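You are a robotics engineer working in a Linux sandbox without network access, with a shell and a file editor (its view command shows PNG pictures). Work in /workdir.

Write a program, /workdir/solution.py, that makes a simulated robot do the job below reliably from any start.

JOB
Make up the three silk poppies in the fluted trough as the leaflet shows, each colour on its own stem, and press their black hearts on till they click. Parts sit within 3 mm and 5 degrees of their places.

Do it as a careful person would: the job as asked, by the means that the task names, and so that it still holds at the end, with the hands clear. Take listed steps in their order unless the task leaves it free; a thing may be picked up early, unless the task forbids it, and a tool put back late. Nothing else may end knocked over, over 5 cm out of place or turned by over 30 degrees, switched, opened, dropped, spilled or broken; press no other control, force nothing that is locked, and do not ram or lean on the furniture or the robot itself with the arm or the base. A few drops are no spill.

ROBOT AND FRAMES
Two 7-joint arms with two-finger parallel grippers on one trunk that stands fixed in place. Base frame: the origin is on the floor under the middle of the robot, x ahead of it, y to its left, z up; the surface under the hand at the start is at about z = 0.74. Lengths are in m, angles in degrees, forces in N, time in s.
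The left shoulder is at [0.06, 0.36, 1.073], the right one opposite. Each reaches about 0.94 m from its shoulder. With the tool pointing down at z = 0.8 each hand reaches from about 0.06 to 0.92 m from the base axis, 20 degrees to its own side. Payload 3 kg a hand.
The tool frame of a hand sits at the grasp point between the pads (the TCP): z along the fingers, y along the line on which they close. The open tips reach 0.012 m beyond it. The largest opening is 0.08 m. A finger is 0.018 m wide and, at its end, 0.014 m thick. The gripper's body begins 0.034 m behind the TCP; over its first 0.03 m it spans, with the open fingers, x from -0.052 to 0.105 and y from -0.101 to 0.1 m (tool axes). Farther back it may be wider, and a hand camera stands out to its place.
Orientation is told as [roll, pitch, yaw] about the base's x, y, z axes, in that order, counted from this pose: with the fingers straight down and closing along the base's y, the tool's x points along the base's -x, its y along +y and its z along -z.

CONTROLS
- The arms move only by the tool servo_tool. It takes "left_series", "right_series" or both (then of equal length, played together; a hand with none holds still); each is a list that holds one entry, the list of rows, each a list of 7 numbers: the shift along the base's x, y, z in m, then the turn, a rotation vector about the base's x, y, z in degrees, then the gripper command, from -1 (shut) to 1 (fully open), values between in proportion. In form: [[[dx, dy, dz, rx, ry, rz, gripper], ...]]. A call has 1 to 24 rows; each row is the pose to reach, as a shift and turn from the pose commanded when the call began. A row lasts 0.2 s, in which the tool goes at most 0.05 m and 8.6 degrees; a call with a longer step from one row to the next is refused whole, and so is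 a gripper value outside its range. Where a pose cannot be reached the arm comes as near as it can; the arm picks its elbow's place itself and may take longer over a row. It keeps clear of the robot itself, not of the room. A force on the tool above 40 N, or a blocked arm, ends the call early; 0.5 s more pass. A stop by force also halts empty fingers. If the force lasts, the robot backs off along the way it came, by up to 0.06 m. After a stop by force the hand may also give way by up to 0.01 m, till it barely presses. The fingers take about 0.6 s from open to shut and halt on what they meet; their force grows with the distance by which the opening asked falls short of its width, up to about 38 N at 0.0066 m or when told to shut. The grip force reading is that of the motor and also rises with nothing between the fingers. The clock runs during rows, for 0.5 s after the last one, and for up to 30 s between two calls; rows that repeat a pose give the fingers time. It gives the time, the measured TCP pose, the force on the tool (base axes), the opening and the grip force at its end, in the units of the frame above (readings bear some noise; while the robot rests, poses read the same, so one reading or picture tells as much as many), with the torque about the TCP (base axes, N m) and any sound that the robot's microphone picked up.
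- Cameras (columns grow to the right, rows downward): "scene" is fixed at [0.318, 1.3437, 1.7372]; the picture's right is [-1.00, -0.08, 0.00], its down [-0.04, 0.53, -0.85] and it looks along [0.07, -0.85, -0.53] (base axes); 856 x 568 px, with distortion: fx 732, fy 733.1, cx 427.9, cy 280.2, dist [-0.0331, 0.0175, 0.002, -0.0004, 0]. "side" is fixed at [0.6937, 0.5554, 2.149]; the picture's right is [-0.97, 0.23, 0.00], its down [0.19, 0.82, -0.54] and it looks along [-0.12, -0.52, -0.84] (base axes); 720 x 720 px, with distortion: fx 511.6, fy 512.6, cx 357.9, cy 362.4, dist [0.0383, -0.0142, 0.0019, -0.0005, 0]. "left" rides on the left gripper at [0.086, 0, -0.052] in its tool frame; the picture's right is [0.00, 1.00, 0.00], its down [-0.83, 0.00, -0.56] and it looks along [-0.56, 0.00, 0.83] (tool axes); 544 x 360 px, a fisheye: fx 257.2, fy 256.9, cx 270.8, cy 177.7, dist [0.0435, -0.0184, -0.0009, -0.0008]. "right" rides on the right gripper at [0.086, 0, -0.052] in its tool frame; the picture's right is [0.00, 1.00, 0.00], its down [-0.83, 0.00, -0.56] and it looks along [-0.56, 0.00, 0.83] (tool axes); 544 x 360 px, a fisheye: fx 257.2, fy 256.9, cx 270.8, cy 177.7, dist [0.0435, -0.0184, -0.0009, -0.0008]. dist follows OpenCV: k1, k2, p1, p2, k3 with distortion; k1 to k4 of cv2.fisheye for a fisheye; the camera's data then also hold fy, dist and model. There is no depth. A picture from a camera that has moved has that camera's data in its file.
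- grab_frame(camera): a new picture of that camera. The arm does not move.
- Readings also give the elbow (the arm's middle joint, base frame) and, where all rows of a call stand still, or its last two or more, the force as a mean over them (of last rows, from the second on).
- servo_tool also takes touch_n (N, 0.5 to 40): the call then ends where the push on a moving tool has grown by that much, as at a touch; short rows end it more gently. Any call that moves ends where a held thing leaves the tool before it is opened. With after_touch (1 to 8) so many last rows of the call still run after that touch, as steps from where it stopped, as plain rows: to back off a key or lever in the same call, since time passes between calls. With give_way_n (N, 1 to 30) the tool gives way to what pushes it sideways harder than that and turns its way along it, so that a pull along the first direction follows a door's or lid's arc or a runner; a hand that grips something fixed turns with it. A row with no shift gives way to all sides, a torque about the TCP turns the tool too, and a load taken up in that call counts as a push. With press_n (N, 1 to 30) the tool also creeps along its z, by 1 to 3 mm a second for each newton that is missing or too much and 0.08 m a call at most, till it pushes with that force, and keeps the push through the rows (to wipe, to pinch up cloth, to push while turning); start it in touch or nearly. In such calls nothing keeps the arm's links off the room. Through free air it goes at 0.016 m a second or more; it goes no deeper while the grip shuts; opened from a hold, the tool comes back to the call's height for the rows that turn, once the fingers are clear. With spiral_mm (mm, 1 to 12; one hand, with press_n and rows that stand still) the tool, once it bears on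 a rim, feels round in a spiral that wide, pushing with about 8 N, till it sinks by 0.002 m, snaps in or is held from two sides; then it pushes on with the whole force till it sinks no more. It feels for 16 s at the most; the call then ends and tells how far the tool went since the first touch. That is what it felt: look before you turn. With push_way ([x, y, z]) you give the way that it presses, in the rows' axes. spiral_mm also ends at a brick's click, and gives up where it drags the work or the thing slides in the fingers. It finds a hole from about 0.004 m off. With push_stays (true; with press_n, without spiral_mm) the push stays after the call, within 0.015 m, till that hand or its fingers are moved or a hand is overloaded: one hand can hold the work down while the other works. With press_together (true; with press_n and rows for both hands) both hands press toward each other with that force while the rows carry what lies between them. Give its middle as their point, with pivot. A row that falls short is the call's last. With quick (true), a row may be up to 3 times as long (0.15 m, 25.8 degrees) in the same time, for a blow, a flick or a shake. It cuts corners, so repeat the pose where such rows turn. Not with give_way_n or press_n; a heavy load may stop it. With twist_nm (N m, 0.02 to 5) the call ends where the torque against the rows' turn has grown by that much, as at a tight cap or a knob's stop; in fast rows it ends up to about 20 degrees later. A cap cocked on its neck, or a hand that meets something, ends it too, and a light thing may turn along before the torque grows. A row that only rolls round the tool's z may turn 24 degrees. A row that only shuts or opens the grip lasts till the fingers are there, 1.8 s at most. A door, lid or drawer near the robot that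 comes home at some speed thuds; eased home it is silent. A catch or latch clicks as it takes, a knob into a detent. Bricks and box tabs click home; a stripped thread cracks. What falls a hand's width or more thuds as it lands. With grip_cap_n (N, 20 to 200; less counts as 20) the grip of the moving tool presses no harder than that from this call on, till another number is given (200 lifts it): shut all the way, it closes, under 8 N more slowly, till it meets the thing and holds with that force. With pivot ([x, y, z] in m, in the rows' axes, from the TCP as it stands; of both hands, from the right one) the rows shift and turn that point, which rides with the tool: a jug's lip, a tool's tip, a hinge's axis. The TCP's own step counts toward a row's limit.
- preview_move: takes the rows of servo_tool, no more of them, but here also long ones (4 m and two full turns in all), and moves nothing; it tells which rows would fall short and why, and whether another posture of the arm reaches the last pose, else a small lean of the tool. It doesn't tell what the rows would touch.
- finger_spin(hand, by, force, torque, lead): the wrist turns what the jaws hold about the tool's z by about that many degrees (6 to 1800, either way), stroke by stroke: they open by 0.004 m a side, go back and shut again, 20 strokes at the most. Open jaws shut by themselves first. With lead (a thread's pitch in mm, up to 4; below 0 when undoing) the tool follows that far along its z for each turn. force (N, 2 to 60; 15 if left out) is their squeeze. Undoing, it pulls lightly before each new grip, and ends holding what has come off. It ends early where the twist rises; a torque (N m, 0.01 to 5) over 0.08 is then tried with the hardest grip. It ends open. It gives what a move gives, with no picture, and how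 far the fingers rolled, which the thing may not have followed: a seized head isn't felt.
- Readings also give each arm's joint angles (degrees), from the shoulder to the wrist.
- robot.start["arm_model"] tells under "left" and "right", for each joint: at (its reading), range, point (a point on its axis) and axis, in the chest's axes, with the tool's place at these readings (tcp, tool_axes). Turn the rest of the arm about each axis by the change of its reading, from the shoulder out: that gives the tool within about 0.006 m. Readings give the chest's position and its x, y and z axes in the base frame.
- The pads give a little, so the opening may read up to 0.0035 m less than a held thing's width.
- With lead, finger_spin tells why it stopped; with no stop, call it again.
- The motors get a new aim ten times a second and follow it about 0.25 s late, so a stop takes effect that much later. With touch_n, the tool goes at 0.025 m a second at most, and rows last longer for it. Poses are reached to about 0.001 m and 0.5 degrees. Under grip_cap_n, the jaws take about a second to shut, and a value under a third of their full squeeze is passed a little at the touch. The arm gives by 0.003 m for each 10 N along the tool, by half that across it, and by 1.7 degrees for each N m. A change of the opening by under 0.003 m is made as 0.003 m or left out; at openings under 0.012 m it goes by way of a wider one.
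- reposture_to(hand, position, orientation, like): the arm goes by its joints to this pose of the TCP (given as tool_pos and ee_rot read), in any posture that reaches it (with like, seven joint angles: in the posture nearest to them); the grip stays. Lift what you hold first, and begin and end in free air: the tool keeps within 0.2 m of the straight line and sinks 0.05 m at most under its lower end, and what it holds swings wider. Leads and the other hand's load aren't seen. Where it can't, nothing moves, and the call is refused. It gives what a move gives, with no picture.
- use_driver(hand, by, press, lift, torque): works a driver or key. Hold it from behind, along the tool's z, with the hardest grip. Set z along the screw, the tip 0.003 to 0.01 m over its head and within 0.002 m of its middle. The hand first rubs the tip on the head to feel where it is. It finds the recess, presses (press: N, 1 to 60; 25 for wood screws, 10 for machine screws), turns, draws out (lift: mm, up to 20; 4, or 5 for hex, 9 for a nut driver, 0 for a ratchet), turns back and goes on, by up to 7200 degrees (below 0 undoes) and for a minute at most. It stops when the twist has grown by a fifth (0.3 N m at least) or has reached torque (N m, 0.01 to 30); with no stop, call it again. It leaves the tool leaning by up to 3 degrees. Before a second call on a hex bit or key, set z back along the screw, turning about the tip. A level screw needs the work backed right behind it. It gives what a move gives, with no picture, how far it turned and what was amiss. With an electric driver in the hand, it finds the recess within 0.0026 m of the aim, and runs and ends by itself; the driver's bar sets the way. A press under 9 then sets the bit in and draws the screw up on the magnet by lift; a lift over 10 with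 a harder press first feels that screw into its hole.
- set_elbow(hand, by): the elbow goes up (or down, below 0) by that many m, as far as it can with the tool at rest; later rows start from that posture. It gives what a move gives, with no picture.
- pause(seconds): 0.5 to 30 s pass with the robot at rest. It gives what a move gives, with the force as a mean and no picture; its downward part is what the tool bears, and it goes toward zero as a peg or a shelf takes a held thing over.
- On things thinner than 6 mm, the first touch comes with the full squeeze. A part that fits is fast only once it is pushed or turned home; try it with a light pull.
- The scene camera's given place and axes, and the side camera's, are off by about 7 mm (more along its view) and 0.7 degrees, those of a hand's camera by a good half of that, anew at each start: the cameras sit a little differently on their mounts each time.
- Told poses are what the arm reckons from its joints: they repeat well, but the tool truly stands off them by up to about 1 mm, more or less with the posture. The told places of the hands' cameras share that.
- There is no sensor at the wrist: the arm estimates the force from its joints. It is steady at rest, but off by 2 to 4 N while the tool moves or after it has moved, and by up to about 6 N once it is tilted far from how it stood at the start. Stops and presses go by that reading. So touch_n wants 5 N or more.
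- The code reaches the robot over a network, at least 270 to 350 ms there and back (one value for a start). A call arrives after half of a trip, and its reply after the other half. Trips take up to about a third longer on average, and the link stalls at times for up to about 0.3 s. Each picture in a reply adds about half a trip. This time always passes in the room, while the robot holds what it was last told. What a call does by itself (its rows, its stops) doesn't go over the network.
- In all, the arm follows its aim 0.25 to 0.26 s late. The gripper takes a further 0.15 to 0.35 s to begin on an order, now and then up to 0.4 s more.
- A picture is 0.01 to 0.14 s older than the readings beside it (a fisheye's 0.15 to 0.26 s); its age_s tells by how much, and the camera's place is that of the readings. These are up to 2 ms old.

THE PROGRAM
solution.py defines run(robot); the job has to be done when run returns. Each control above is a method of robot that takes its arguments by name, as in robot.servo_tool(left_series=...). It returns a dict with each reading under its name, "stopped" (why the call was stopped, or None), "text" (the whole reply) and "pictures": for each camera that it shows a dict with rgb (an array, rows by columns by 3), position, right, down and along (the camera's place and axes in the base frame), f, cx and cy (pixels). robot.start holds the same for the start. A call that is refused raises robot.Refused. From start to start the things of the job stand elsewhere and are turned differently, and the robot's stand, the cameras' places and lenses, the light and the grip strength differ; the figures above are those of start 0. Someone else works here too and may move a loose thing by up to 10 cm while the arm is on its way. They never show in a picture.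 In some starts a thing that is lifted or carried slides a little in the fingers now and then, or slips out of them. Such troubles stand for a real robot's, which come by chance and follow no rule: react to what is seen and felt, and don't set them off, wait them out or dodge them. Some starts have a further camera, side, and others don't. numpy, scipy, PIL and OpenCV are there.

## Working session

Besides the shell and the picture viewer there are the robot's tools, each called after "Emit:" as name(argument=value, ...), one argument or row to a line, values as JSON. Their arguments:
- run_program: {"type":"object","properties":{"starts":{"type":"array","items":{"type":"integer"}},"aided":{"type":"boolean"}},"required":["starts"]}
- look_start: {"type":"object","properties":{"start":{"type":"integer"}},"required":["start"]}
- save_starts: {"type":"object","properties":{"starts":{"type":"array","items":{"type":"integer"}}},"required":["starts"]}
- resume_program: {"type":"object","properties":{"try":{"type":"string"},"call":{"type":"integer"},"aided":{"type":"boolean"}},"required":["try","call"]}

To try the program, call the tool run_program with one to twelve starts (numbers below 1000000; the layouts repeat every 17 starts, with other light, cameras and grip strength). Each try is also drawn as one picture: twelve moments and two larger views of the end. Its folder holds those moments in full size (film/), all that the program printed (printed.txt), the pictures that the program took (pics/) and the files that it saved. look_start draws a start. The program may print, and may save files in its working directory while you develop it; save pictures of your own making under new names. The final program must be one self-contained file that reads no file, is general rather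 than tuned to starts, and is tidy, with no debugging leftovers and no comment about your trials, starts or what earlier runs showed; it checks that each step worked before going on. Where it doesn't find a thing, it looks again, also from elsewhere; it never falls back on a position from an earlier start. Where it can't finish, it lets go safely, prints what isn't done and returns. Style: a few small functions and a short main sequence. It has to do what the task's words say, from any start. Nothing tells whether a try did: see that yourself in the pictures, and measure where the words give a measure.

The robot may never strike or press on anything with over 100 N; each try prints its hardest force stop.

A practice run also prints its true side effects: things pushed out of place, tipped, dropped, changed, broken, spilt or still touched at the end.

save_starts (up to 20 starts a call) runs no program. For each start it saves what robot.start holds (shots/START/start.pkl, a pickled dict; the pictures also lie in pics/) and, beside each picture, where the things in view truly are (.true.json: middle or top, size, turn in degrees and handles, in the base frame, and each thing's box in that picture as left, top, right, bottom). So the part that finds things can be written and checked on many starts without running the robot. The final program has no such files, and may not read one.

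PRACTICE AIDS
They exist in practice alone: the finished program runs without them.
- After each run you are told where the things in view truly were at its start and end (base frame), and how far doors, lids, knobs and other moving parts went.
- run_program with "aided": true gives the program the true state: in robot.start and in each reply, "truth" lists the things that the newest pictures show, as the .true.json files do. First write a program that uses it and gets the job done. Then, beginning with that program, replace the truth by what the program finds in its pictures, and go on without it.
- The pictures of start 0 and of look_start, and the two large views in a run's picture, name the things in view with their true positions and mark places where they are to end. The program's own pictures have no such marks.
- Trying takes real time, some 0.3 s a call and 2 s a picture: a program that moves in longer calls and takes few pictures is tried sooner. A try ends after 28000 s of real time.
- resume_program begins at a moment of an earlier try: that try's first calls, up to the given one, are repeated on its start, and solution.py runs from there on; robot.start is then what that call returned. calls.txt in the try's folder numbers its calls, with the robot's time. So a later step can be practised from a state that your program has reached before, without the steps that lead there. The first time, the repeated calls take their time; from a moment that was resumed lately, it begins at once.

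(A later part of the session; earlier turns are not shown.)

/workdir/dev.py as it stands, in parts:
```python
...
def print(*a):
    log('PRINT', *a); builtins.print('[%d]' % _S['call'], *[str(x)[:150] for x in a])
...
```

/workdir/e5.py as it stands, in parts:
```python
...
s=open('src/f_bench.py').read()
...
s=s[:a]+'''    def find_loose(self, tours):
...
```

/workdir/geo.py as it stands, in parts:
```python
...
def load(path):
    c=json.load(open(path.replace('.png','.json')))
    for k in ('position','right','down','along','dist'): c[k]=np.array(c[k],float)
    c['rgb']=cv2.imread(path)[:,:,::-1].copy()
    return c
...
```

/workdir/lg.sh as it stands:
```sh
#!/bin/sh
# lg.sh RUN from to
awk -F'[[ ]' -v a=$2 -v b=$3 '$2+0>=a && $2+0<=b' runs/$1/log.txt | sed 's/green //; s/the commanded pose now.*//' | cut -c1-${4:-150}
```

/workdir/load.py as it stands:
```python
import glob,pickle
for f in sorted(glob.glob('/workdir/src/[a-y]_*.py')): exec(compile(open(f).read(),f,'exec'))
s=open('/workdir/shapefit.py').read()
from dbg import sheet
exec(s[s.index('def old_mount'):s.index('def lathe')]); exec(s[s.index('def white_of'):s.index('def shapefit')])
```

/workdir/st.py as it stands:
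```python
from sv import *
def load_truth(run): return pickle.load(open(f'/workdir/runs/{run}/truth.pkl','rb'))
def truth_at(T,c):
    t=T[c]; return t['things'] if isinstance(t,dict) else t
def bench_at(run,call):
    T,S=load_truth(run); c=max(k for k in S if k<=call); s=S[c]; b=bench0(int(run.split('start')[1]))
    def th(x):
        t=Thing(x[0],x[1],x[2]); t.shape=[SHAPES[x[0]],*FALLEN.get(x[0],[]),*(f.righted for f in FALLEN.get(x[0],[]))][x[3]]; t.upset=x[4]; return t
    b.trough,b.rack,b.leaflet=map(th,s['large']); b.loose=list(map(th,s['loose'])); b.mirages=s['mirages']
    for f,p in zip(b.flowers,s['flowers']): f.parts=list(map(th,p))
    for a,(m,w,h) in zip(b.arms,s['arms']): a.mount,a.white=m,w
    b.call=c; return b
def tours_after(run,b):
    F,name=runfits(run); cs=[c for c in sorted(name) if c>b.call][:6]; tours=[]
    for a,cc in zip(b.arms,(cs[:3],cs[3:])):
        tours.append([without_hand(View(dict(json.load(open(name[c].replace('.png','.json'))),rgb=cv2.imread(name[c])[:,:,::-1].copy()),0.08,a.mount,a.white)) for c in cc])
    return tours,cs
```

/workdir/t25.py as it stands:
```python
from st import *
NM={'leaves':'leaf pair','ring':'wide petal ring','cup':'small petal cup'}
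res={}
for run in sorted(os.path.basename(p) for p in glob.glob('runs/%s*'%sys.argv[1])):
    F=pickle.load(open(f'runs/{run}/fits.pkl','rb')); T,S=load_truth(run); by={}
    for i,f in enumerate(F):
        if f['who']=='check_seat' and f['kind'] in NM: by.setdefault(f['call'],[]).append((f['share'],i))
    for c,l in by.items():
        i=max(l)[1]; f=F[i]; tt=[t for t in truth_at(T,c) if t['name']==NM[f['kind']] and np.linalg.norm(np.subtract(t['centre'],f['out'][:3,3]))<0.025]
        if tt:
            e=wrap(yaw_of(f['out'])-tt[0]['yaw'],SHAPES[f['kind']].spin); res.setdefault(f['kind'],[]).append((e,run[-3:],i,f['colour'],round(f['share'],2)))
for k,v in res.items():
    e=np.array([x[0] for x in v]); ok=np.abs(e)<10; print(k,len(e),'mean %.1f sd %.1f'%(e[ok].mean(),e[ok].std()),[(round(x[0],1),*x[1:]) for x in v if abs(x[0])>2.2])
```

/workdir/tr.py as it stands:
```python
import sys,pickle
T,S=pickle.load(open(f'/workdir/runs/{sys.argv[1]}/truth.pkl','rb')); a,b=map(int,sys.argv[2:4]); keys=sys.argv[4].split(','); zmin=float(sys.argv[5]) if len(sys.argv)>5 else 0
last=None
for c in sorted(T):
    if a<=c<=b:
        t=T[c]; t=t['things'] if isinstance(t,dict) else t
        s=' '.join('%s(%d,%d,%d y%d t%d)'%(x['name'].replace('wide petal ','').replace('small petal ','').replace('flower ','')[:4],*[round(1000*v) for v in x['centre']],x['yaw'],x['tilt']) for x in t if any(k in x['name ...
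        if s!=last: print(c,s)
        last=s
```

Emit:
run_program(
  starts=[323,324,325,327,328,330,333,335,338,339],
  aided=true,
)

```text
start 323: the program ran to its end; ended at 770 s after 384 calls; force stops 0; side effects: none; picture: runs/040_start323/film.png
truly, at the start (base frame, m): fluted trough middle [0.754, -0.054, 0.767], turned -71.0 degrees; short stem middle [0.86, 0.198, 0.812], turned -90.0 degrees; leaf pair middle [0.802, 0.16, 0.748], turned -65.0 degrees; flower calyx middle [0.645, 0.033, 0.744], turned -36.0 degrees; wide petal ring middle [0.875, -0.28, 0.748], turned -72.0 degrees; small petal cup middle [0.784, -0.439, 0.751], turned -49.0 degrees; long stem middle [0.86, 0.299, 0.842], turned -90.0 degrees; leaf pair middle [0.784, 0.252, 0.748], turned -49.0 degrees; flower calyx middle [0.642, 0.237, 0.744], turned -45.0 degrees; wide petal ring middle [0.774, -0.328, 0.748], turned -58.0 degrees; small petal cup middle [0.626, -0.242, 0.751], turned -56.0 degrees; medium stem middle [0.86, 0.247, 0.827], turned -90.0 degrees; leaf pair middle [0.851, 0.37, 0.748], turned 28.0 degrees; flower calyx middle [0.686, 0.237, 0.744], turned -30.0 degrees; wide petal ring middle [0.882, -0.156, 0.748], turned -39.0 degrees; small petal cup middle [0.582, -0.315, 0.751], turned -9.0 degrees
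truly, at the end (base frame, m): fluted trough middle [0.754, -0.054, 0.767], turned -71.0 degrees; short stem middle [0.726, 0.026, 0.826], turned -106.0 degrees; leaf pair middle [0.753, -0.054, 0.868], turned -33.0 degrees; flower calyx middle [0.645, 0.033, 0.744], turned -36.0 degrees; wide petal ring middle [0.875, -0.28, 0.748], turned -72.0 degrees; small petal cup middle [0.784, -0.439, 0.751], turned -49.0 degrees; long stem middle [0.754, -0.054, 0.856], turned -116.0 degrees; leaf pair middle [0.782, -0.134, 0.842], turned -48.0 degrees; flower calyx middle [0.642, 0.237, 0.744], turned -45.0 degrees; wide petal ring middle [0.774, -0.328, 0.748], turned -58.0 degrees; small petal cup middle [0.626, -0.242, 0.751], turned -56.0 degrees; medium stem middle [0.781, -0.134, 0.841], turned 165.0 degrees; leaf pair middle [0.754, -0.054, 0.854], turned -41.0 degrees; flower calyx middle [0.686, 0.237, 0.744], turned -30.0 degrees; wide petal ring middle [0.882, -0.156, 0.748], turned -39.0 degrees; small petal cup middle [0.582, -0.315, 0.751], turned -9.0 degrees
[173] the leaves of the cream poppy: the green leaves has not stayed in its place
[192] the leaves of the cream poppy: the green leaves is not where it seemed to be
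[223] the leaves of the cream poppy: the fingers did not close on the green leaves
[274] the leaves of the red poppy: the green leaves is not to be seen
[287] the leaves of the red poppy: the green leaves is not to be seen
[300] the leaves of the red poppy: the green leaves is not to be seen
[314] the leaves of the red poppy: the green leaves is not to be seen
[327] the leaves of the red poppy: the green leaves is not to be seen
[340] the leaves of the red poppy: the green leaves is not to be seen
[354] the leaves of the red poppy: the right hand has no room where it should go
[367] the leaves of the red poppy: the green leaves is not to be seen
[380] the leaves of the red poppy: the green leaves is not to be seen
[380] Not done: the leaves of the red poppy.
[380] Not done: the steps that come after it.
JUDGE b:-2?? c:+13?? r:???
calls 384 sim 769.4 real 1022 me lo sh le le E0 E0 le

start 324: the program ran to its end; ended at 377 s after 135 calls; force stops 0; side effects: none; picture: runs/040_start324/film.png
truly, at the start (base frame, m): fluted trough middle [0.799, -0.043, 0.767], turned -76.0 degrees; short stem middle [0.86, 0.198, 0.812], turned -90.0 degrees; leaf pair middle [0.776, 0.145, 0.748], turned -75.0 degrees; flower calyx middle [0.719, 0.172, 0.744], turned -102.0 degrees; wide petal ring middle [0.874, -0.225, 0.748], turned -92.0 degrees; small petal cup middle [0.607, -0.33, 0.751], turned -54.0 degrees; long stem middle [0.86, 0.299, 0.842], turned -90.0 degrees; leaf pair middle [0.8, 0.265, 0.748], turned -13.0 degrees; flower calyx middle [0.647, 0.251, 0.744], turned -2.0 degrees; wide petal ring middle [0.781, -0.43, 0.748], turned -58.0 degrees; small petal cup middle [0.673, -0.206, 0.751], turned -12.0 degrees; medium stem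 middle [0.86, 0.247, 0.827], turned -90.0 degrees; leaf pair middle [0.768, 0.363, 0.748], turned -12.0 degrees; flower calyx middle [0.689, 0.315, 0.744], turned 4.0 degrees; wide petal ring middle [0.797, -0.245, 0.748], turned 6.0 degrees; small petal cup middle [0.678, -0.371, 0.751], turned -5.0 degrees
truly, at the end (base frame, m): fluted trough middle [0.799, -0.043, 0.767], turned -76.0 degrees; short stem middle [0.86, 0.198, 0.812], turned -90.0 degrees; leaf pair middle [0.777, 0.147, 0.748], turned -68.0 degrees; flower calyx middle [0.719, 0.172, 0.744], turned -102.0 degrees; wide petal ring middle [0.874, -0.225, 0.748], turned -92.0 degrees; small petal cup middle [0.607, -0.33, 0.751], turned -54.0 degrees; long stem middle [0.86, 0.299, 0.842], turned -90.0 degrees; leaf pair middle [0.8, 0.265, 0.748], turned -13.0 degrees; flower calyx middle [0.647, 0.251, 0.744], turned -2.0 degrees; wide petal ring middle [0.781, -0.43, 0.748], turned -58.0 degrees; small petal cup middle [0.673, -0.206, 0.751], turned -12.0 degrees; medium stem middle [0.745, 0.082, 0.746], turned 106.0 degrees; leaf pair middle [0.768, 0.363, 0.748], turned -12.0 degrees; flower calyx middle [0.689, 0.315, 0.744], turned 4.0 degrees; wide petal ring middle [0.797, -0.245, 0.748], turned 6.0 degrees; small petal cup middle [0.678, -0.371, 0.751], turned -5.0 degrees
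[25] the stem of the blue poppy: the left arm stopped: stopped in row 8 (left hand): the held thing left the tool; the commanded pose is now the measured o
[38] the stem of the blue poppy: the green medium stem is not to be seen
[51] the stem of the blue poppy: the green medium stem is not to be seen
[65] the stem of the blue poppy: the green medium stem is not to be seen
[78] the stem of the blue poppy: the green medium stem is not to be seen
[91] the stem of the blue poppy: the green medium stem is not to be seen
[105] the stem of the blue poppy: the green medium stem is not to be seen
[118] the stem of the blue poppy: the green medium stem is not to be seen
[131] the stem of the blue poppy: the green medium stem is not to be seen
[131] Not done: the stem of the blue poppy.
[131] Not done: the steps that come after it.
JUDGE b:??? c:??? r:???
calls 135 sim 376.1 real 655

start 325: the program ran to its end; ended at 637 s after 338 calls; force stops 0; side effects: none; picture: runs/040_start325/film.png
truly, at the start (base frame, m): fluted trough middle [0.777, -0.034, 0.767], turned -91.0 degrees; short stem middle [0.86, 0.198, 0.812], turned -90.0 degrees; leaf pair middle [0.8, 0.159, 0.748], turned -62.0 degrees; flower calyx middle [0.709, 0.18, 0.744], turned -92.0 degrees; wide petal ring middle [0.84, -0.313, 0.748], turned -72.0 degrees; small petal cup middle [0.672, -0.437, 0.751], turned -42.0 degrees; long stem middle [0.86, 0.299, 0.842], turned -90.0 degrees; leaf pair middle [0.745, 0.275, 0.748], turned -5.0 degrees; flower calyx middle [0.589, 0.167, 0.744], turned -13.0 degrees; wide petal ring middle [0.785, -0.446, 0.748], turned -54.0 degrees; small petal cup middle [0.622, -0.138, 0.751], turned -49.0 degrees; medium stem middle [0.86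, 0.247, 0.827], turned -90.0 degrees; leaf pair middle [0.873, 0.38, 0.748], turned -3.0 degrees; flower calyx middle [0.811, 0.26, 0.744], turned -11.0 degrees; wide petal ring middle [0.77, -0.206, 0.748], turned -11.0 degrees; small petal cup middle [0.666, -0.284, 0.751], turned 6.0 degrees
truly, at the end (base frame, m): fluted trough middle [0.777, -0.034, 0.767], turned -91.0 degrees; short stem middle [0.778, 0.051, 0.826], turned -114.0 degrees; leaf pair middle [0.777, 0.052, 0.875], turned -66.0 degrees; flower calyx middle [0.709, 0.18, 0.744], turned -92.0 degrees; wide petal ring middle [0.84, -0.313, 0.748], turned -72.0 degrees; small petal cup middle [0.672, -0.437, 0.751], turned -42.0 degrees; long stem middle [0.777, -0.034, 0.856], turned -112.0 degrees; leaf pair middle [0.775, -0.119, 0.842], turned -66.0 degrees; flower calyx middle [0.589, 0.167, 0.744], turned -13.0 degrees; wide petal ring middle [0.785, -0.446, 0.748], turned -54.0 degrees; small petal cup middle [0.622, -0.138, 0.751], turned -49.0 degrees; medium stem middle [0.775, -0.119, 0.841], turned 169.0 degrees; leaf pair middle [0.777, -0.034, 0.854], turned -67.0 degrees; flower calyx middle [0.811, 0.26, 0.744], turned -11.0 degrees; wide petal ring middle [0.77, -0.206, 0.748], turned -11.0 degrees; small petal cup middle [0.666, -0.284, 0.751], turned 6.0 degrees
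[182] the leaves of the red poppy: the green leaves sits too badly in the fingers
[202] the leaves of the red poppy: the green leaves is not where it was
[254] the leaves of the red poppy: the green leaves has not stayed in its place
[268] the leaves of the red poppy: the green leaves is not to be seen
[281] the leaves of the red poppy: the green leaves is not to be seen
[294] the leaves of the red poppy: the green leaves is not to be seen
[308] the leaves of the red poppy: the green leaves is not to be seen
[321] the leaves of the red poppy: the green leaves is not to be seen
[334] the leaves of the red poppy: the green leaves is not to be seen
[334] Not done: the leaves of the red poppy.
[334] Not done: the steps that come after it.
JUDGE b:+0?? c:-1?? r:+0??
calls 338 sim 636.6 real 913 me lo sh le le _ le

start 327: the program ran to its end; ended at 1392 s after 848 calls; force stops 0; side effects: none; picture: runs/040_start327/film.png
truly, at the start (base frame, m): fluted trough middle [0.767, -0.054, 0.767], turned -68.0 degrees; short stem middle [0.86, 0.198, 0.812], turned -90.0 degrees; leaf pair middle [0.781, 0.148, 0.748], turned -86.0 degrees; flower calyx middle [0.694, 0.153, 0.744], turned -97.0 degrees; wide petal ring middle [0.854, -0.303, 0.748], turned -90.0 degrees; small petal cup middle [0.676, -0.389, 0.751], turned -99.0 degrees; long stem middle [0.86, 0.299, 0.842], turned -90.0 degrees; leaf pair middle [0.798, 0.226, 0.748], turned -30.0 degrees; flower calyx middle [0.822, 0.103, 0.744], turned -9.0 degrees; wide petal ring middle [0.879, -0.433, 0.748], turned -61.0 degrees; small petal cup middle [0.626, -0.226, 0.751], turned -38.0 degrees; medium stem middle [0.86, 0.247, 0.827], turned -90.0 degrees; leaf pair middle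 [0.726, 0.377, 0.748], turned 4.0 degrees; flower calyx middle [0.8, 0.278, 0.744], turned -5.0 degrees; wide petal ring middle [0.759, -0.27, 0.748], turned -10.0 degrees; small petal cup middle [0.592, -0.326, 0.751], turned 14.0 degrees
truly, at the end (base frame, m): fluted trough middle [0.767, -0.054, 0.767], turned -68.0 degrees; short stem middle [0.735, 0.025, 0.826], turned -102.0 degrees; leaf pair middle [0.767, -0.054, 0.854], turned -43.0 degrees; flower calyx middle [0.767, -0.055, 0.931], turned -100.0 degrees; wide petal ring middle [0.735, 0.024, 0.884], turned 149.0 degrees; small petal cup middle [0.735, 0.024, 0.892], turned -176.0 degrees; long stem middle [0.767, -0.054, 0.856], turned -116.0 degrees; leaf pair middle [0.735, 0.024, 0.83], turned -45.0 degrees; flower calyx middle [0.735, 0.024, 0.871], turned 51.0 degrees; wide petal ring middle [0.767, -0.054, 0.944], turned -67.0 degrees; small petal cup middle [0.767, -0.055, 0.952], turned -33.0 degrees; medium stem middle [0.799, -0.133, 0.841], turned 173.0 degrees; leaf pair middle [0.799, -0.133, 0.842], turned -43.0 degrees; flower calyx middle [0.799, -0.132, 0.901], turned -41.0 degrees; wide petal ring middle [0.799, -0.133, 0.914], turned -67.0 degrees; small petal cup middle [0.799, -0.132, 0.922], turned 113.0 degrees
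JUDGE b:+0+1+1 d1 c:+0+1-1 d1 r:-2+1+0 d1
calls 848 sim 1391.3 real 1806 me me lo sh le le le T11 ca ca T3 ca(-1.2,0) ri ri ri cu cu cu he he he L5 CLICK L4 CLICK L3 CLICK L2 L1 CLICK L1 L1 CLICK L1 L1 L1 L1

start 328: the program ran to its end; ended at 1586 s after 898 calls; force stops 0; side effects: none; picture: runs/040_start328/film.png
truly, at the start (base frame, m): fluted trough middle [0.721, -0.039, 0.767], turned -87.0 degrees; short stem middle [0.86, 0.198, 0.812], turned -90.0 degrees; leaf pair middle [0.808, 0.081, 0.748], turned -69.0 degrees; flower calyx middle [0.655, 0.184, 0.744], turned -92.0 degrees; wide petal ring middle [0.815, -0.313, 0.748], turned -75.0 degrees; small petal cup middle [0.692, -0.405, 0.751], turned -89.0 degrees; long stem middle [0.86, 0.299, 0.842], turned -90.0 degrees; leaf pair middle [0.785, 0.22, 0.748], turned -17.0 degrees; flower calyx middle [0.569, 0.168, 0.744], turned -19.0 degrees; wide petal ring middle [0.853, -0.422, 0.748], turned -19.0 degrees; small petal cup middle [0.584, -0.208, 0.751], turned -48.0 degrees; medium stem middle [0.86, 0.247, 0.827], turned -90.0 degrees; leaf pair middle [0.785, 0.352, 0.748], turned 25.0 degrees; flower calyx middle [0.648, 0.274, 0.744], turned -30.0 degrees; wide petal ring middle [0.874, -0.193, 0.748], turned 27.0 degrees; small petal cup middle [0.699, -0.346, 0.751], turned -15.0 degrees
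truly, at the end (base frame, m): fluted trough middle [0.717, -0.042, 0.767], turned -86.0 degrees; short stem middle [0.71, 0.043, 0.826], turned -118.0 degrees; leaf pair middle [0.71, 0.042, 0.83], turned -62.0 degrees; flower calyx middle [0.722, -0.127, 0.901], turned -111.0 degrees; wide petal ring middle [0.71, 0.042, 0.884], turned 129.0 degrees; small petal cup middle [0.71, 0.042, 0.892], turned -121.0 degrees; long stem middle [0.716, -0.043, 0.856], turned -114.0 degrees; leaf pair middle [0.722, -0.127, 0.842], turned -62.0 degrees; flower calyx middle [0.716, -0.043, 0.931], turned -37.0 degrees; wide petal ring middle [0.716, -0.043, 0.944], turned 59.0 degrees; small petal cup middle [0.716, -0.042, 0.952], turned -51.0 degrees; medium stem middle [0.722, -0.127, 0.841], turned 174.0 degrees; leaf pair middle [0.716, -0.042, 0.854], turned -62.0 degrees; flower calyx middle [0.71, 0.042, 0.871], turned -88.0 degrees; wide petal ring middle [0.722, -0.127, 0.914], turned 60.0 degrees; small petal cup middle [0.722, -0.127, 0.922], turned 22.0 degrees
[187] the leaves of the red poppy: the trough was in the way and has been slid aside
[296] the calyx of the cream poppy: the green calyx is not where it was
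[390] the ring of the blue poppy: the trough was in the way and has been slid aside
JUDGE b:-1+2+0 d1 c:-1+1-1 d1 r:-1-1+1 d1
calls 898 sim 1585.3 real 2022 me loX lo(1.2,0) sh le le SLIDE le T7 ca T3 ca T-8 ca SLIDE ri(1.2,0) ri ri cu cu cu he(-1.2,0) he he SLIDE L5 CLICK L1 L6 CLICK L3 CLICK L1 L1 CLICK L1 L1 L1 L1

start 330: the program ran to its end; ended at 1606 s after 872 calls; force stops 0; side effects: none; picture: runs/040_start330/film.png
truly, at the start (base frame, m): fluted trough middle [0.742, -0.038, 0.767], turned -111.0 degrees; short stem middle [0.86, 0.198, 0.812], turned -90.0 degrees; leaf pair middle [0.783, 0.144, 0.748], turned -83.0 degrees; flower calyx middle [0.613, 0.05, 0.744], turned -59.0 degrees; wide petal ring middle [0.872, -0.288, 0.748], turned -55.0 degrees; small petal cup middle [0.722, -0.438, 0.751], turned -86.0 degrees; long stem middle [0.86, 0.299, 0.842], turned -90.0 degrees; leaf pair middle [0.761, 0.216, 0.748], turned 0.0 degrees; flower calyx middle [0.693, 0.157, 0.744], turned -48.0 degrees; wide petal ring middle [0.756, -0.318, 0.748], turned -48.0 degrees; small petal cup middle [0.662, -0.232, 0.751], turned -29.0 degrees; medium stem middle [0.86, 0.247, 0.827], turned -90.0 degrees; leaf pair middle [0.734, 0.396, 0.748], turned 18.0 degrees; flower calyx middle [0.747, 0.31, 0.744], turned 21.0 degrees; wide petal ring middle [0.779, -0.227, 0.748], turned -3.0 degrees; small petal cup middle [0.574, -0.331, 0.751], turned 6.0 degrees
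truly, at the end (base frame, m): fluted trough middle [0.742, -0.038, 0.767], turned -111.0 degrees; short stem middle [0.772, 0.041, 0.826], turned -138.0 degrees; leaf pair middle [0.741, -0.038, 0.854], turned -86.0 degrees; flower calyx middle [0.741, -0.039, 0.931], turned -60.0 degrees; wide petal ring middle [0.771, 0.041, 0.884], turned 178.0 degrees; small petal cup middle [0.771, 0.041, 0.892], turned -147.0 degrees; long stem middle [0.741, -0.038, 0.856], turned -127.0 degrees; leaf pair middle [0.772, 0.042, 0.83], turned -83.0 degrees; flower calyx middle [0.771, 0.041, 0.871], turned -90.0 degrees; wide petal ring middle [0.741, -0.039, 0.944], turned 35.0 degrees; small petal cup middle [0.741, -0.039, 0.952], turned -75.0 degrees; medium stem middle [0.711, -0.117, 0.841], turned 175.0 degrees; leaf pair middle [0.711, -0.117, 0.842], turned -86.0 degrees; flower calyx middle [0.711, -0.117, 0.901], turned 30.0 degrees; wide petal ring middle [0.711, -0.117, 0.914], turned -39.0 degrees; small petal cup middle [0.711, -0.117, 0.922], turned 70.0 degrees
[142] the leaves of the cream poppy: the green leaves is not where it was
JUDGE b:+0+0+1 d1 c:+0+2+0 d1 r:+3+1+0 d2
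calls 872 sim 1604.8 real 1930 me lo sh le le le T8 ca T-12 ca T-3 ca ri riX ri(-1.2,0) _ ri cu cu(1.2,0) _ cu he he he L3 CLICK L1 L2 CLICK L1 L0 CLICK L1 P-3 L2 L1 L0 L1

start 333: the program ran to its end; ended at 557 s after 298 calls; force stops 0; side effects: none; picture: runs/040_start333/film.png
truly, at the start (base frame, m): fluted trough middle [0.751, -0.034, 0.767], turned -101.0 degrees; short stem middle [0.86, 0.198, 0.812], turned -90.0 degrees; leaf pair middle [0.877, 0.026, 0.748], turned -68.0 degrees; flower calyx middle [0.692, 0.12, 0.744], turned -93.0 degrees; wide petal ring middle [0.797, -0.326, 0.748], turned -92.0 degrees; small petal cup middle [0.72, -0.436, 0.751], turned -38.0 degrees; long stem middle [0.86, 0.299, 0.842], turned -90.0 degrees; leaf pair middle [0.768, 0.218, 0.748], turned -19.0 degrees; flower calyx middle [0.607, 0.203, 0.744], turned -22.0 degrees; wide petal ring middle [0.823, -0.43, 0.748], turned -7.0 degrees; small petal cup middle [0.713, -0.262, 0.751], turned -54.0 degrees; medium stem middle [0.86, 0.247, 0.827], turned -90.0 degrees; leaf pair middle [0.829, 0.378, 0.748], turned -2.0 degrees; flower calyx middle [0.747, 0.264, 0.744], turned 14.0 degrees; wide petal ring middle [0.855, -0.224, 0.748], turned 7.0 degrees; small petal cup middle [0.594, -0.286, 0.751], turned 15.0 degrees
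truly, at the end (base frame, m): fluted trough middle [0.751, -0.034, 0.767], turned -101.0 degrees; short stem middle [0.767, 0.049, 0.826], turned -126.0 degrees; leaf pair middle [0.877, 0.026, 0.748], turned -68.0 degrees; flower calyx middle [0.692, 0.12, 0.744], turned -93.0 degrees; wide petal ring middle [0.797, -0.326, 0.748], turned -92.0 degrees; small petal cup middle [0.72, -0.436, 0.751], turned -38.0 degrees; long stem middle [0.753, -0.035, 0.856], turned -112.0 degrees; leaf pair middle [0.733, -0.119, 0.905], turned -77.0 degrees; flower calyx middle [0.607, 0.203, 0.744], turned -22.0 degrees; wide petal ring middle [0.823, -0.43, 0.748], turned -7.0 degrees; small petal cup middle [0.713, -0.262, 0.751], turned -54.0 degrees; medium stem middle [0.734, -0.118, 0.841], turned 166.0 degrees; leaf pair middle [0.829, 0.378, 0.748], turned -2.0 degrees; flower calyx middle [0.747, 0.264, 0.744], turned 14.0 degrees; wide petal ring middle [0.855, -0.224, 0.748], turned 7.0 degrees; small petal cup middle [0.594, -0.286, 0.751], turned 15.0 degrees
[170] the leaves of the blue poppy: the green leaves has not stayed in its place
[190] the leaves of the blue poppy: the left hand has no room where it should go
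[205] the leaves of the blue poppy: the left hand has no room where it should go
[219] the leaves of the blue poppy: the left hand has no room where it should go
[231] the leaves of the blue poppy: the left hand has no room where it should go
[251] the leaves of the blue poppy: the green leaves is not where it seemed to be
[266] the leaves of the blue poppy: the left hand has no room where it should go
[278] the leaves of the blue poppy: the left hand has no room where it should go
[294] the leaves of the blue poppy: the left hand has no room where it should go
[294] Not done: the leaves of the blue poppy.
[294] Not done: the steps that come after it.
JUDGE b:-1?? c:??? r:???
calls 298 sim 556.6 real 802 me loX loX lo(-1.2,0) sh le E0

start 335: the program ran to its end; ended at 1532 s after 893 calls; force stops 0; side effects: none; picture: runs/040_start335/film.png
truly, at the start (base frame, m): fluted trough middle [0.759, -0.05, 0.767], turned -114.0 degrees; short stem middle [0.86, 0.198, 0.812], turned -90.0 degrees; leaf pair middle [0.815, 0.145, 0.748], turned -63.0 degrees; flower calyx middle [0.626, 0.092, 0.744], turned -37.0 degrees; wide petal ring middle [0.785, -0.328, 0.748], turned -75.0 degrees; small petal cup middle [0.606, -0.428, 0.751], turned -41.0 degrees; long stem middle [0.86, 0.299, 0.842], turned -90.0 degrees; leaf pair middle [0.747, 0.178, 0.748], turned -54.0 degrees; flower calyx middle [0.676, 0.233, 0.744], turned -50.0 degrees; wide petal ring middle [0.78, -0.43, 0.748], turned -12.0 degrees; small petal cup middle [0.61, -0.242, 0.751], turned -12.0 degrees; medium stem middle [0.86, 0.247, 0.827], turned -90.0 degrees; leaf pair middle [0.662, 0.385, 0.748], turned 33.0 degrees; flower calyx middle [0.619, 0.32,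 0.744], turned 7.0 degrees; wide petal ring middle [0.76, -0.232, 0.748], turned -6.0 degrees; small petal cup middle [0.696, -0.317, 0.751], turned -22.0 degrees
truly, at the end (base frame, m): fluted trough middle [0.759, -0.05, 0.767], turned -114.0 degrees; short stem middle [0.794, 0.028, 0.826], turned -138.0 degrees; leaf pair middle [0.795, 0.027, 0.83], turned -89.0 degrees; flower calyx middle [0.723, -0.127, 0.901], turned -11.0 degrees; wide petal ring middle [0.794, 0.027, 0.884], turned 173.0 degrees; small petal cup middle [0.794, 0.027, 0.892], turned -79.0 degrees; long stem middle [0.759, -0.05, 0.856], turned -125.0 degrees; leaf pair middle [0.759, -0.05, 0.854], turned -90.0 degrees; flower calyx middle [0.759, -0.05, 0.931], turned -68.0 degrees; wide petal ring middle [0.759, -0.05, 0.944], turned 29.0 degrees; small petal cup middle [0.759, -0.05, 0.952], turned -5.0 degrees; medium stem middle [0.724, -0.127, 0.841], turned 166.0 degrees; leaf pair middle [0.724, -0.127, 0.842], turned -90.0 degrees; flower calyx middle [0.794, 0.027, 0.871], turned -72.0 degrees; wide petal ring middle [0.723, -0.127, 0.914], turned -43.0 degrees; small petal cup middle [0.723, -0.127, 0.922], turned -7.0 degrees
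[112] the leaves of the blue poppy: the green leaves is not where it was
JUDGE b:-1-1-1 d2 c:-1-1+1 d0 r:+0-1-1 d1
calls 893 sim 1531.1 real 1897 me lo sh le le _ le ca T-8 ca ca ri ri _ ri cu(-1.2,0) cuX cu _ cu he he he L2 CLICK L0 L2 CLICK L0 L1 CLICK L0 P-5 L1 P-5 L1 P4 L0 L2 L1 L1

start 338: the program ran to its end; ended at 1303 s after 755 calls; force stops 0; side effects: none; picture: runs/040_start338/film.png
truly, at the start (base frame, m): fluted trough middle [0.736, -0.034, 0.767], turned -77.0 degrees; short stem middle [0.86, 0.198, 0.812], turned -90.0 degrees; leaf pair middle [0.755, 0.148, 0.748], turned -63.0 degrees; flower calyx middle [0.592, 0.079, 0.744], turned -50.0 degrees; wide petal ring middle [0.81, -0.314, 0.748], turned -86.0 degrees; small petal cup middle [0.782, -0.45, 0.751], turned -76.0 degrees; long stem middle [0.86, 0.299, 0.842], turned -90.0 degrees; leaf pair middle [0.771, 0.249, 0.748], turned -24.0 degrees; flower calyx middle [0.668, 0.141, 0.744], turned -8.0 degrees; wide petal ring middle [0.875, -0.449, 0.748], turned -51.0 degrees; small petal cup middle [0.601, -0.228, 0.751], turned -35.0 degrees; medium stem middle [0.86, 0.247, 0.827], turned -90.0 degrees; leaf pair middle [0.76, 0.315, 0.748], turned -26.0 degrees; flower calyx middle [0.635, 0.3, 0.744], turned 4.0 degrees; wide petal ring middle [0.791, -0.234, 0.748], turned 14.0 degrees; small petal cup middle [0.682, -0.326, 0.751], turned 1.0 degrees
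truly, at the end (base frame, m): fluted trough middle [0.736, -0.034, 0.767], turned -77.0 degrees; short stem middle [0.716, 0.048, 0.826], turned -111.0 degrees; leaf pair middle [0.717, 0.048, 0.83], turned -52.0 degrees; flower calyx middle [0.754, -0.117, 0.901], turned -47.0 degrees; wide petal ring middle [0.717, 0.048, 0.884], turned -77.0 degrees; small petal cup middle [0.717, 0.048, 0.892], turned -114.0 degrees; long stem middle [0.735, -0.035, 0.856], turned -113.0 degrees; leaf pair middle [0.735, -0.034, 0.854], turned -51.0 degrees; flower calyx middle [0.717, 0.048, 0.871], turned 20.0 degrees; wide petal ring middle [0.735, -0.035, 0.944], turned -76.0 degrees; small petal cup middle [0.736, -0.035, 0.952], turned -42.0 degrees; medium stem middle [0.755, -0.117, 0.841], turned 166.0 degrees; leaf pair middle [0.754, -0.117, 0.842], turned -52.0 degrees; flower calyx middle [0.736, -0.035, 0.931], turned -5.0 degrees; wide petal ring middle [0.755, -0.117, 0.914], turned -5.0 degrees; small petal cup middle [0.754, -0.117, 0.922], turned 103.0 degrees
JUDGE b:+0+0+0 d1 c:+1+1-1 d1 r:+0+0-1 d1
calls 755 sim 1302.7 real 1693 me lo sh le le le ca T3 ca T-8 ca ri ri ri cu cu cu he he(-1.2,0) he L1 CLICK L1 L1 CLICK L1 L0 CLICK L1 L1 L1 L0

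start 339: the program ran to its end; ended at 1674 s after 928 calls; force stops 0; side effects: none; picture: runs/040_start339/film.png
truly, at the start (base frame, m): fluted trough middle [0.743, -0.048, 0.767], turned -86.0 degrees; short stem middle [0.86, 0.198, 0.812], turned -90.0 degrees; leaf pair middle [0.651, 0.064, 0.748], turned -74.0 degrees; flower calyx middle [0.675, 0.19, 0.744], turned -40.0 degrees; wide petal ring middle [0.88, -0.234, 0.748], turned -57.0 degrees; small petal cup middle [0.706, -0.401, 0.751], turned -66.0 degrees; long stem middle [0.86, 0.299, 0.842], turned -90.0 degrees; leaf pair middle [0.631, 0.253, 0.748], turned -57.0 degrees; flower calyx middle [0.795, 0.206, 0.744], turned -54.0 degrees; wide petal ring middle [0.788, -0.349, 0.748], turned -32.0 degrees; small petal cup middle [0.653, -0.21, 0.751], turned -12.0 degrees; medium stem middle [0.86, 0.247, 0.827], turned -90.0 degrees; leaf pair middle [0.776, 0.371, 0.748], turned -7.0 degrees; flower calyx middle [0.719, 0.178, 0.744], turned -27.0 degrees; wide petal ring middle [0.846, -0.146, 0.748], turned -12.0 degrees; small petal cup middle [0.75, -0.269, 0.751], turned 5.0 degrees
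truly, at the end (base frame, m): fluted trough middle [0.745, -0.048, 0.767], turned -85.0 degrees; short stem middle [0.738, 0.037, 0.826], turned -93.0 degrees; leaf pair middle [0.738, 0.037, 0.83], turned -60.0 degrees; flower calyx middle [0.738, 0.036, 0.871], turned -134.0 degrees; wide petal ring middle [0.738, 0.036, 0.884], turned -158.0 degrees; small petal cup middle [0.739, 0.036, 0.892], turned -122.0 degrees; long stem middle [0.745, -0.048, 0.856], turned -116.0 degrees; leaf pair middle [0.745, -0.048, 0.854], turned -62.0 degrees; flower calyx middle [0.745, -0.048, 0.931], turned -103.0 degrees; wide petal ring middle [0.745, -0.048, 0.944], turned -14.0 degrees; small petal cup middle [0.745, -0.048, 0.952], turned 23.0 degrees; medium stem middle [0.752, -0.133, 0.841], turned 176.0 degrees; leaf pair middle [0.753, -0.133, 0.842], turned -62.0 degrees; flower calyx middle [0.752, -0.133, 0.901], turned -52.0 degrees; wide petal ring middle [0.752, -0.133, 0.914], turned -14.0 degrees; small petal cup middle [0.752, -0.132, 0.922], turned 94.0 degrees
[325] the ring of the blue poppy: the trough was in the way and has been slid aside
JUDGE b:-2-1-1 d1 c:-2-1+0 d0 r:+0-1-1 d2
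calls 928 sim 1673.5 real 2033 me lo sh le le le T10 ca ca T13 ca SLIDE ri ri _ ri(1.2,0) cu cu _ cu he he he SLIDE L6 CLICK L0 P9 L4 CLICK L1 P4 L7 CLICK L1 L7 CLICK L1 L1 CLICK L1 L0 L0 L0
```

```bash
cd /workdir
python3 vf.py 040_start323 list | awk '$3=="check_seat"' | head -12; python3 t25.py 040 | sed 's/np.float64//g'; python3 - <<'E'
import pickle,glob,numpy as np
res={}
for d in sorted(glob.glob('/workdir/runs/040*')):
    F=pickle.load(open(d+'/fits.pkl','rb')); by={}
    for i,f in enumerate(F):
        if f['who']=='check_seat': by.setdefault((f['call'],f['kind'].split()[-1]),[]).append(f['share'])
    for (c,k),l in by.items(): res.setdefault(k,[]).append(round(max(l),2))
for k,v in res.items(): print(k,len(v),np.percentile(v,[0,5,10,25,50,100]).round(2))
E
```

```text
14 44 check_seat medium stem [42, 44] 0.77
27 75 check_seat long stem [73, 75] 0.76
40 106 check_seat short stem [104, 106] 0.7
52 136 check_seat leaves [134, 136] 0.86
64 165 check_seat leaves [163, 165] 0.21
65 169 check_seat leaves [167, 169] 0.15
66 173 check_seat leaves [171, 173] 0.22
88 274 check_seat leaves [272, 274] 0.74
leaves 95 mean 0.1 sd 1.1 [((-8.3), '323', 88, 'green', (0.74))]
ring 36 mean 0.1 sd 0.6 []
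cup 40 mean 0.0 sd 0.8 [((-30.8), '328', 240, 'cream', (0.22)), ((-29.1), '328', 288, 'cream', (0.27)), ((21.7), '339', 209, 'blue', (0.28)), ((32.6), '339', 279, 'blue', (0.27)), ((2.5), '339', 282, 'blue', (0.47))]
stem 27 [0.65 0.65 0.67 0.7  0.75 0.79]
leaves 104 [0.14 0.21 0.73 0.84 0.87 0.9 ]
calyx 18 [0.66 0.72 0.76 0.79 0.85 0.91]
ring 36 [0.67 0.7  0.72 0.78 0.82 0.89]
cup 40 [0.22 0.27 0.36 0.42 0.47 0.54]
crown 18 [0.64 0.69 0.7  0.76 0.8  0.95]
```

```bash
cd /workdir && ./lg.sh 040_start333 140 168 | grep -v elbow | cut -c1-160; python3 tr.py 040_start333 140 168 leaf,medium 0.8;  ./lg.sh 040_start325 228 250 | grep -v elbow | cut -c1-160; python3 tr.py 040_start325 228 250 leaf,short 0.8 | cut -c1-70
```

```text
[143 229s]   grip leaves 1 [-0.3, 0.1, -19.2] rot[0.4, -0.2, -179.9] d [0.1, -0.0, 0.5] share 0.78 gap 14.3 sag -0.4
[144 231s]  DROP [734.5, -117.8, 904.0] y103.9 l0.0 h-76 t15 room 20
[150 238s]   grip leaves 3 [-0.3, 0.2, -19.9] rot[0.4, -0.2, -179.3] d [0.0, 0.1, -0.7] share 0.44 gap 14.3 sag 0.3
[150 238s]   locate deep tip for leaves 3 [734.0, -118.9, 920.9] y0.0 l0.0 d [-0.5, -1.0, -3.1] share 0.87
[152 241s]   grip leaves 4 [-0.5, 0.2, -19.8] rot[0.3, 0.1, -179.3] d [0.0, 0.0, 0.0] share 0.46 gap 14.3 sag 0.3
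[152 241s]   locate deep tip for leaves 4 [734.4, -119.3, 922.7] y0.0 l0.0 d [-0.1, -1.5, -1.3] share 0.82
[154 244s]    lag -0.6 F [0.3, 0.2, 1.5]
[155 246s]   PECK leaves (0, 0)
143 medi(734,-118,841 y166 t0)
146 leaf(716,-128,1032 y-76 t0) medi(734,-118,841 y166 t0)
148 leaf(751,-98,967 y-76 t0) medi(734,-118,841 y166 t0)
150 leaf(700,-126,967 y-76 t0) medi(734,-118,841 y166 t0)
152 leaf(734,-118,941 y-77 t1) medi(734,-118,841 y166 t0)
160 leaf(733,-119,905 y-77 t3) medi(734,-118,841 y166 t0)
[228 428s]  DROP [777.5, 51.2, 874.0] y113.9 l0.0 h-66 t15 room 23
[234 436s]   grip leaves 3 [0.2, -0.0, -19.6] rot[-0.1, 0.0, -179.8] d [-0.0, -0.1, 0.2] share 0.72 gap 14.0 sag 0.4
[234 436s]   locate deep tip for leaves 3 [778.9, 49.3, 891.5] y0.0 l0.0 d [1.3, -1.8, -2.5] share 0.79
[236 438s]   grip leaves 4 [0.2, -0.0, -19.6] rot[-0.2, 0.0, -179.8] d [-0.0, -0.0, 0.0] share 0.76 gap 14.0 sag 0.4
[236 438s]   locate deep tip for leaves 4 [778.4, 49.7, 892.0] y0.0 l0.0 d [0.9, -1.5, -2.0] share 0.69
[238 442s]    lag 0.3 F [0.8, 0.4, -0.7]
[239 443s]   PECK leaves (0, 0)
230 shor(778,51,826 y-114 t0) leaf(790,24,1002 y-65 t0) leaf(775,-119,
232 shor(778,51,826 y-114 t0) leaf(810,64,937 y-66 t0) leaf(775,-119,8
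234 shor(778,51,826 y-114 t0) leaf(746,36,937 y-66 t0) leaf(775,-119,8
236 shor(778,51,826 y-114 t0) leaf(779,48,911 y-66 t0) leaf(775,-119,8
243 shor(778,51,826 y-114 t0) leaf(777,52,875 y-66 t3) leaf(775,-119,8
```

```bash
cd /workdir && SZ=270 COLS=4 python3 vf.py 040_start323 64 65 && cp v/o.png v/a.png && SZ=270 COLS=4 python3 vf.py 040_start328 240 288 && cp v/o.png v/b.png && COLS=2 python3 vf.py 040_start323 p163 p165 && cat > cat.py <<'E'
import cv2,numpy as np,sys
ims=[cv2.imread('v/%s.png'%n) for n in sys.argv[1:]];w=max(i.shape[1] for i in ims)
cv2.imwrite('v/o.png',np.vstack([np.pad(x,((0,0),(0,w-x.shape[1]),(0,0))) for x in ims]))
E
python3 cat.py a b o; python3 tr.py 040_start323 130 175 leaf,long 0.8
```

```text
134 long(754,-54,856 y-116 t0) leaf(782,-134,842 y-48 t0)
150 long(754,-54,856 y-116 t0) leaf(782,-134,842 y-48 t0) leaf(749,-59,1058 y-46 t1)
152 long(754,-54,856 y-116 t0) leaf(782,-134,842 y-48 t0) leaf(779,-30,997 y-46 t0)
154 long(754,-54,856 y-116 t0) leaf(782,-134,842 y-48 t0) leaf(731,-81,996 y-46 t0)
156 long(754,-54,856 y-116 t0) leaf(782,-134,842 y-48 t0) leaf(755,-55,971 y-46 t1)
163 long(754,-54,856 y-116 t0) leaf(782,-134,842 y-48 t0) leaf(755,-55,935 y-46 t3)
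```

View /workdir/v/o.png

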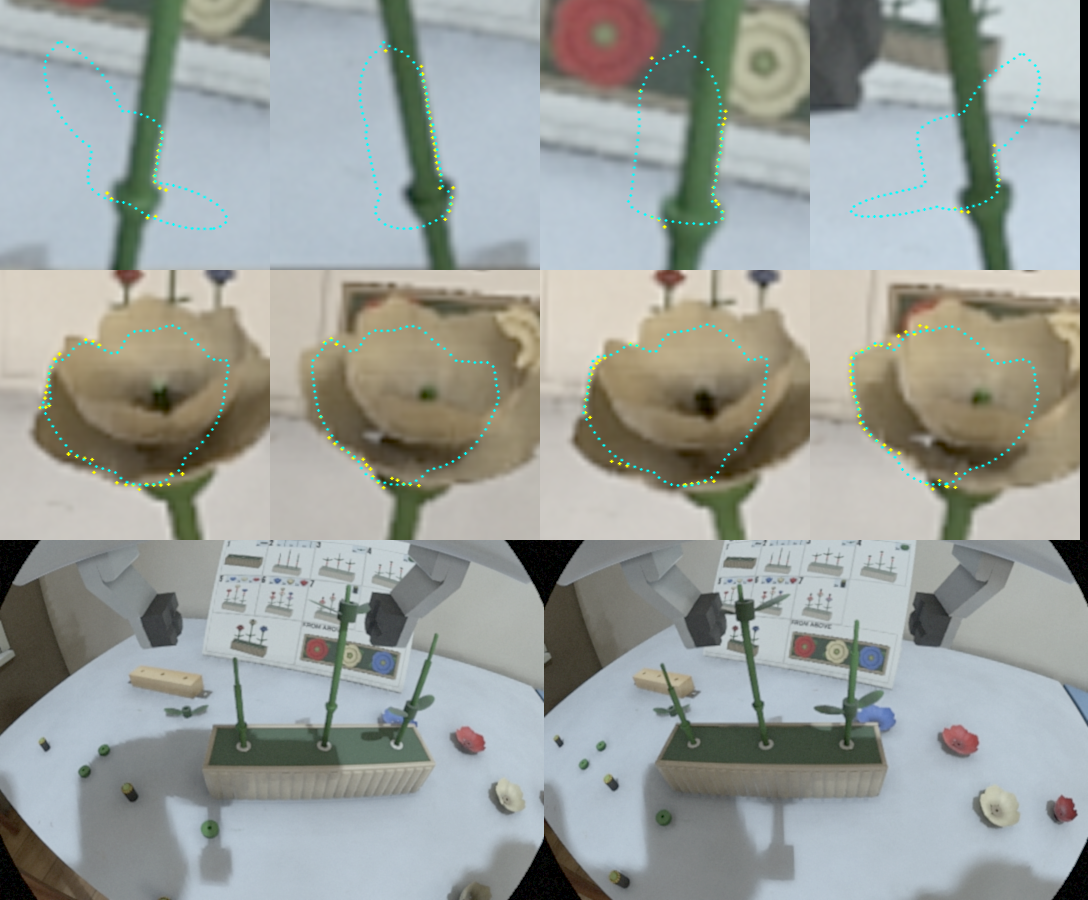

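```bash
cd /workdir && ./lg.sh 040_start325 166 228 | grep -v "elbow\|lag" | cut -c1-150; python3 tr.py 040_start325 170 228 leaf 0.745 | sed 's/leaf(77[57],-[0-9]*,8[45][0-9] y-6[0-9] t0)//g' | cut -c1-90; ./lg.sh 039_start306 170 188 | grep -v "elbow\|lag" | cut -c1-150;./lg.sh 039_start308 185 210 | grep -v "elbow\|lag" | cut -c1-150
```

```text
[170 300s]   locate leaves 3 [799.3, 158.5, 739.5] y118.4 l0.0 d [-0.3, 0.9, -0.5] share 0.79
[174 308s]   grip leaves 1 [0.2, -0.4, -19.9] rot[0.1, 0.0, -121.7] d [-0.0, -0.4, -0.2] share 0.10 gap 14.3 sag -0.7
[175 310s]  DROP [777.5, 51.2, 874.0] y-66.1 l0.0 h56 t5 room 21
[182 322s]   grip leaves 3 [0.2, 0.1, -21.9] rot[0.2, -0.1, -121.1] d [-0.0, 0.5, -2.0] share 0.13 gap 14.2 sag -0.7
[182 322s]   locate deep tip for leaves 3 [778.8, 51.8, 892.2] y0.0 l0.0 d [1.2, 0.6, -1.8] share 0.85
[182 322s] PRINT the leaves of the red poppy: the leaves sits too badly in the fingers
[190 335s] SURVEY trough [775.1, -34.5, 740.0] y-91.1 l0.0 | leaves [799.3, 158.5, 740.0] y118.4 l0.0; green calyx [809.3, 262.9, 739.9] y0.5 l0.0; gr
[190 335s]  DROP [700.0, 300.0, 740.0] y-148.0 l0.0 h-27 t5 room 22
[192 350s]   grip leaves 1 [0.2, 0.2, -22.3] rot[0.2, -0.1, -121.2] d [-0.0, 0.1, -0.4] share 0.10 gap 14.2 sag -0.7
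[195 356s] PICK leaves left [700.0, 300.0, 740.5] y-148.0 l0.0 h32 t15 room 23 score 28.6
[202 374s] PRINT the leaves of the red poppy: the leaves is not where it was
[216 393s] SURVEY trough [775.1, -34.5, 740.0] y-91.1 l0.0 | leaves [702.2, 302.9, 740.6] y153.8 l0.0; green calyx [588.9, 167.2, 739.6] y-0.8 l0.0; g
[216 393s] PICK leaves left [702.2, 302.9, 740.6] y153.8 l0.0 h-26 t15 room 23 score 29.2
[223 421s]   locate leaves 3 [701.8, 303.8, 740.8] y153.9 l0.0 d [-0.4, 1.0, 0.1] share 0.77
[227 426s]   grip leaves 1 [0.2, 0.0, -19.8] rot[-0.0, -0.1, -179.9] d [0.0, 0.0, -0.4] share 0.65 gap 14.0 sag -0.7
[228 428s]  DROP [777.5, 51.2, 874.0] y113.9 l0.0 h-66 t15 room 23
170 leaf(800,159,748 y-62 t0)  
174 leaf(800,158,749 y-122 t1)  
178 leaf(800,84,997 y55 t0)  
180 leaf(748,70,939 y56 t1)  
182 leaf(790,39,938 y56 t1)  
186 leaf(622,399,1009 y0 t7)  
192 leaf(700,299,786 y-27 t1)  
197 leaf(702,303,748 y-26 t0)  
[176 332s]   locate leaves 3 [801.8, 159.0, 741.2] y115.4 l0.0 d [-0.9, -0.4, 1.0] share 0.75
[180 340s]   grip leaves 1 [0.9, -0.1, -19.4] rot[-0.1, 0.0, -120.1] d [-0.0, -0.0, -0.1] share 0.00 gap 13.2 sag 2.3
[181 342s]  DROP [726.5, 25.0, 874.0] y133.8 l0.0 h-106 t5 room 21
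[187 350s]   grip leaves 3 [1.0, -0.0, -19.8] rot[-0.1, -0.1, -119.9] d [-0.0, 0.0, -0.4] share 0.02 gap 13.2 sag 1.1
[187 350s]   locate deep tip for leaves 3 [725.9, 25.4, 894.2] y0.0 l0.0 d [-0.6, 0.4, 0.2] share 0.75
[187 350s] PRINT the leaves of the red poppy: the leaves sits too badly in the fingers
[188 339s]   locate leaves 3 [800.8, 159.4, 741.0] y118.7 l0.0 d [4.9, 1.2, 1.8] share 0.73
[192 347s]   grip leaves 1 [-0.0, -0.2, -19.5] rot[-0.3, 0.0, -119.8] d [-0.0, -0.1, -0.0] share 0.05 gap 14.1 sag 1.1
[193 349s]  DROP [777.4, 51.6, 874.0] y-66.0 l0.0 h54 t5 room 21
[200 362s]   grip leaves 3 [-0.0, -0.0, -21.9] rot[-0.3, -0.1, -119.8] d [-0.0, 0.1, -2.4] share 0.11 gap 14.1 sag 1.0
[200 362s]   locate deep tip for leaves 3 [778.1, 50.5, 894.2] y0.0 l0.0 d [0.7, -1.2, 0.2] share 0.85
[200 362s] PRINT the leaves of the red poppy: the leaves sits too badly in the fingers
[208 376s] SURVEY trough [775.1, -35.7, 740.0] y-91.0 l0.0 | leaves [800.8, 159.4, 740.0] y118.7 l0.0; green calyx [808.7, 258.8, 739.6] y-0.3 l0.0; g
[208 376s]  DROP [700.0, 300.0, 740.0] y-144.0 l0.0 h-24 t5 room 22
[209 391s]    ! stopped in row 5 (left hand): the held thing left the tool; the commanded pose is now the measured one ['heard: thud'] [0.2, 0.0, -0.4
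[209 391s] PRINT the leaves of the red poppy: the left arm stopped: stopped in row 5 (left hand): the held thing left the tool; the commanded pose is 
```

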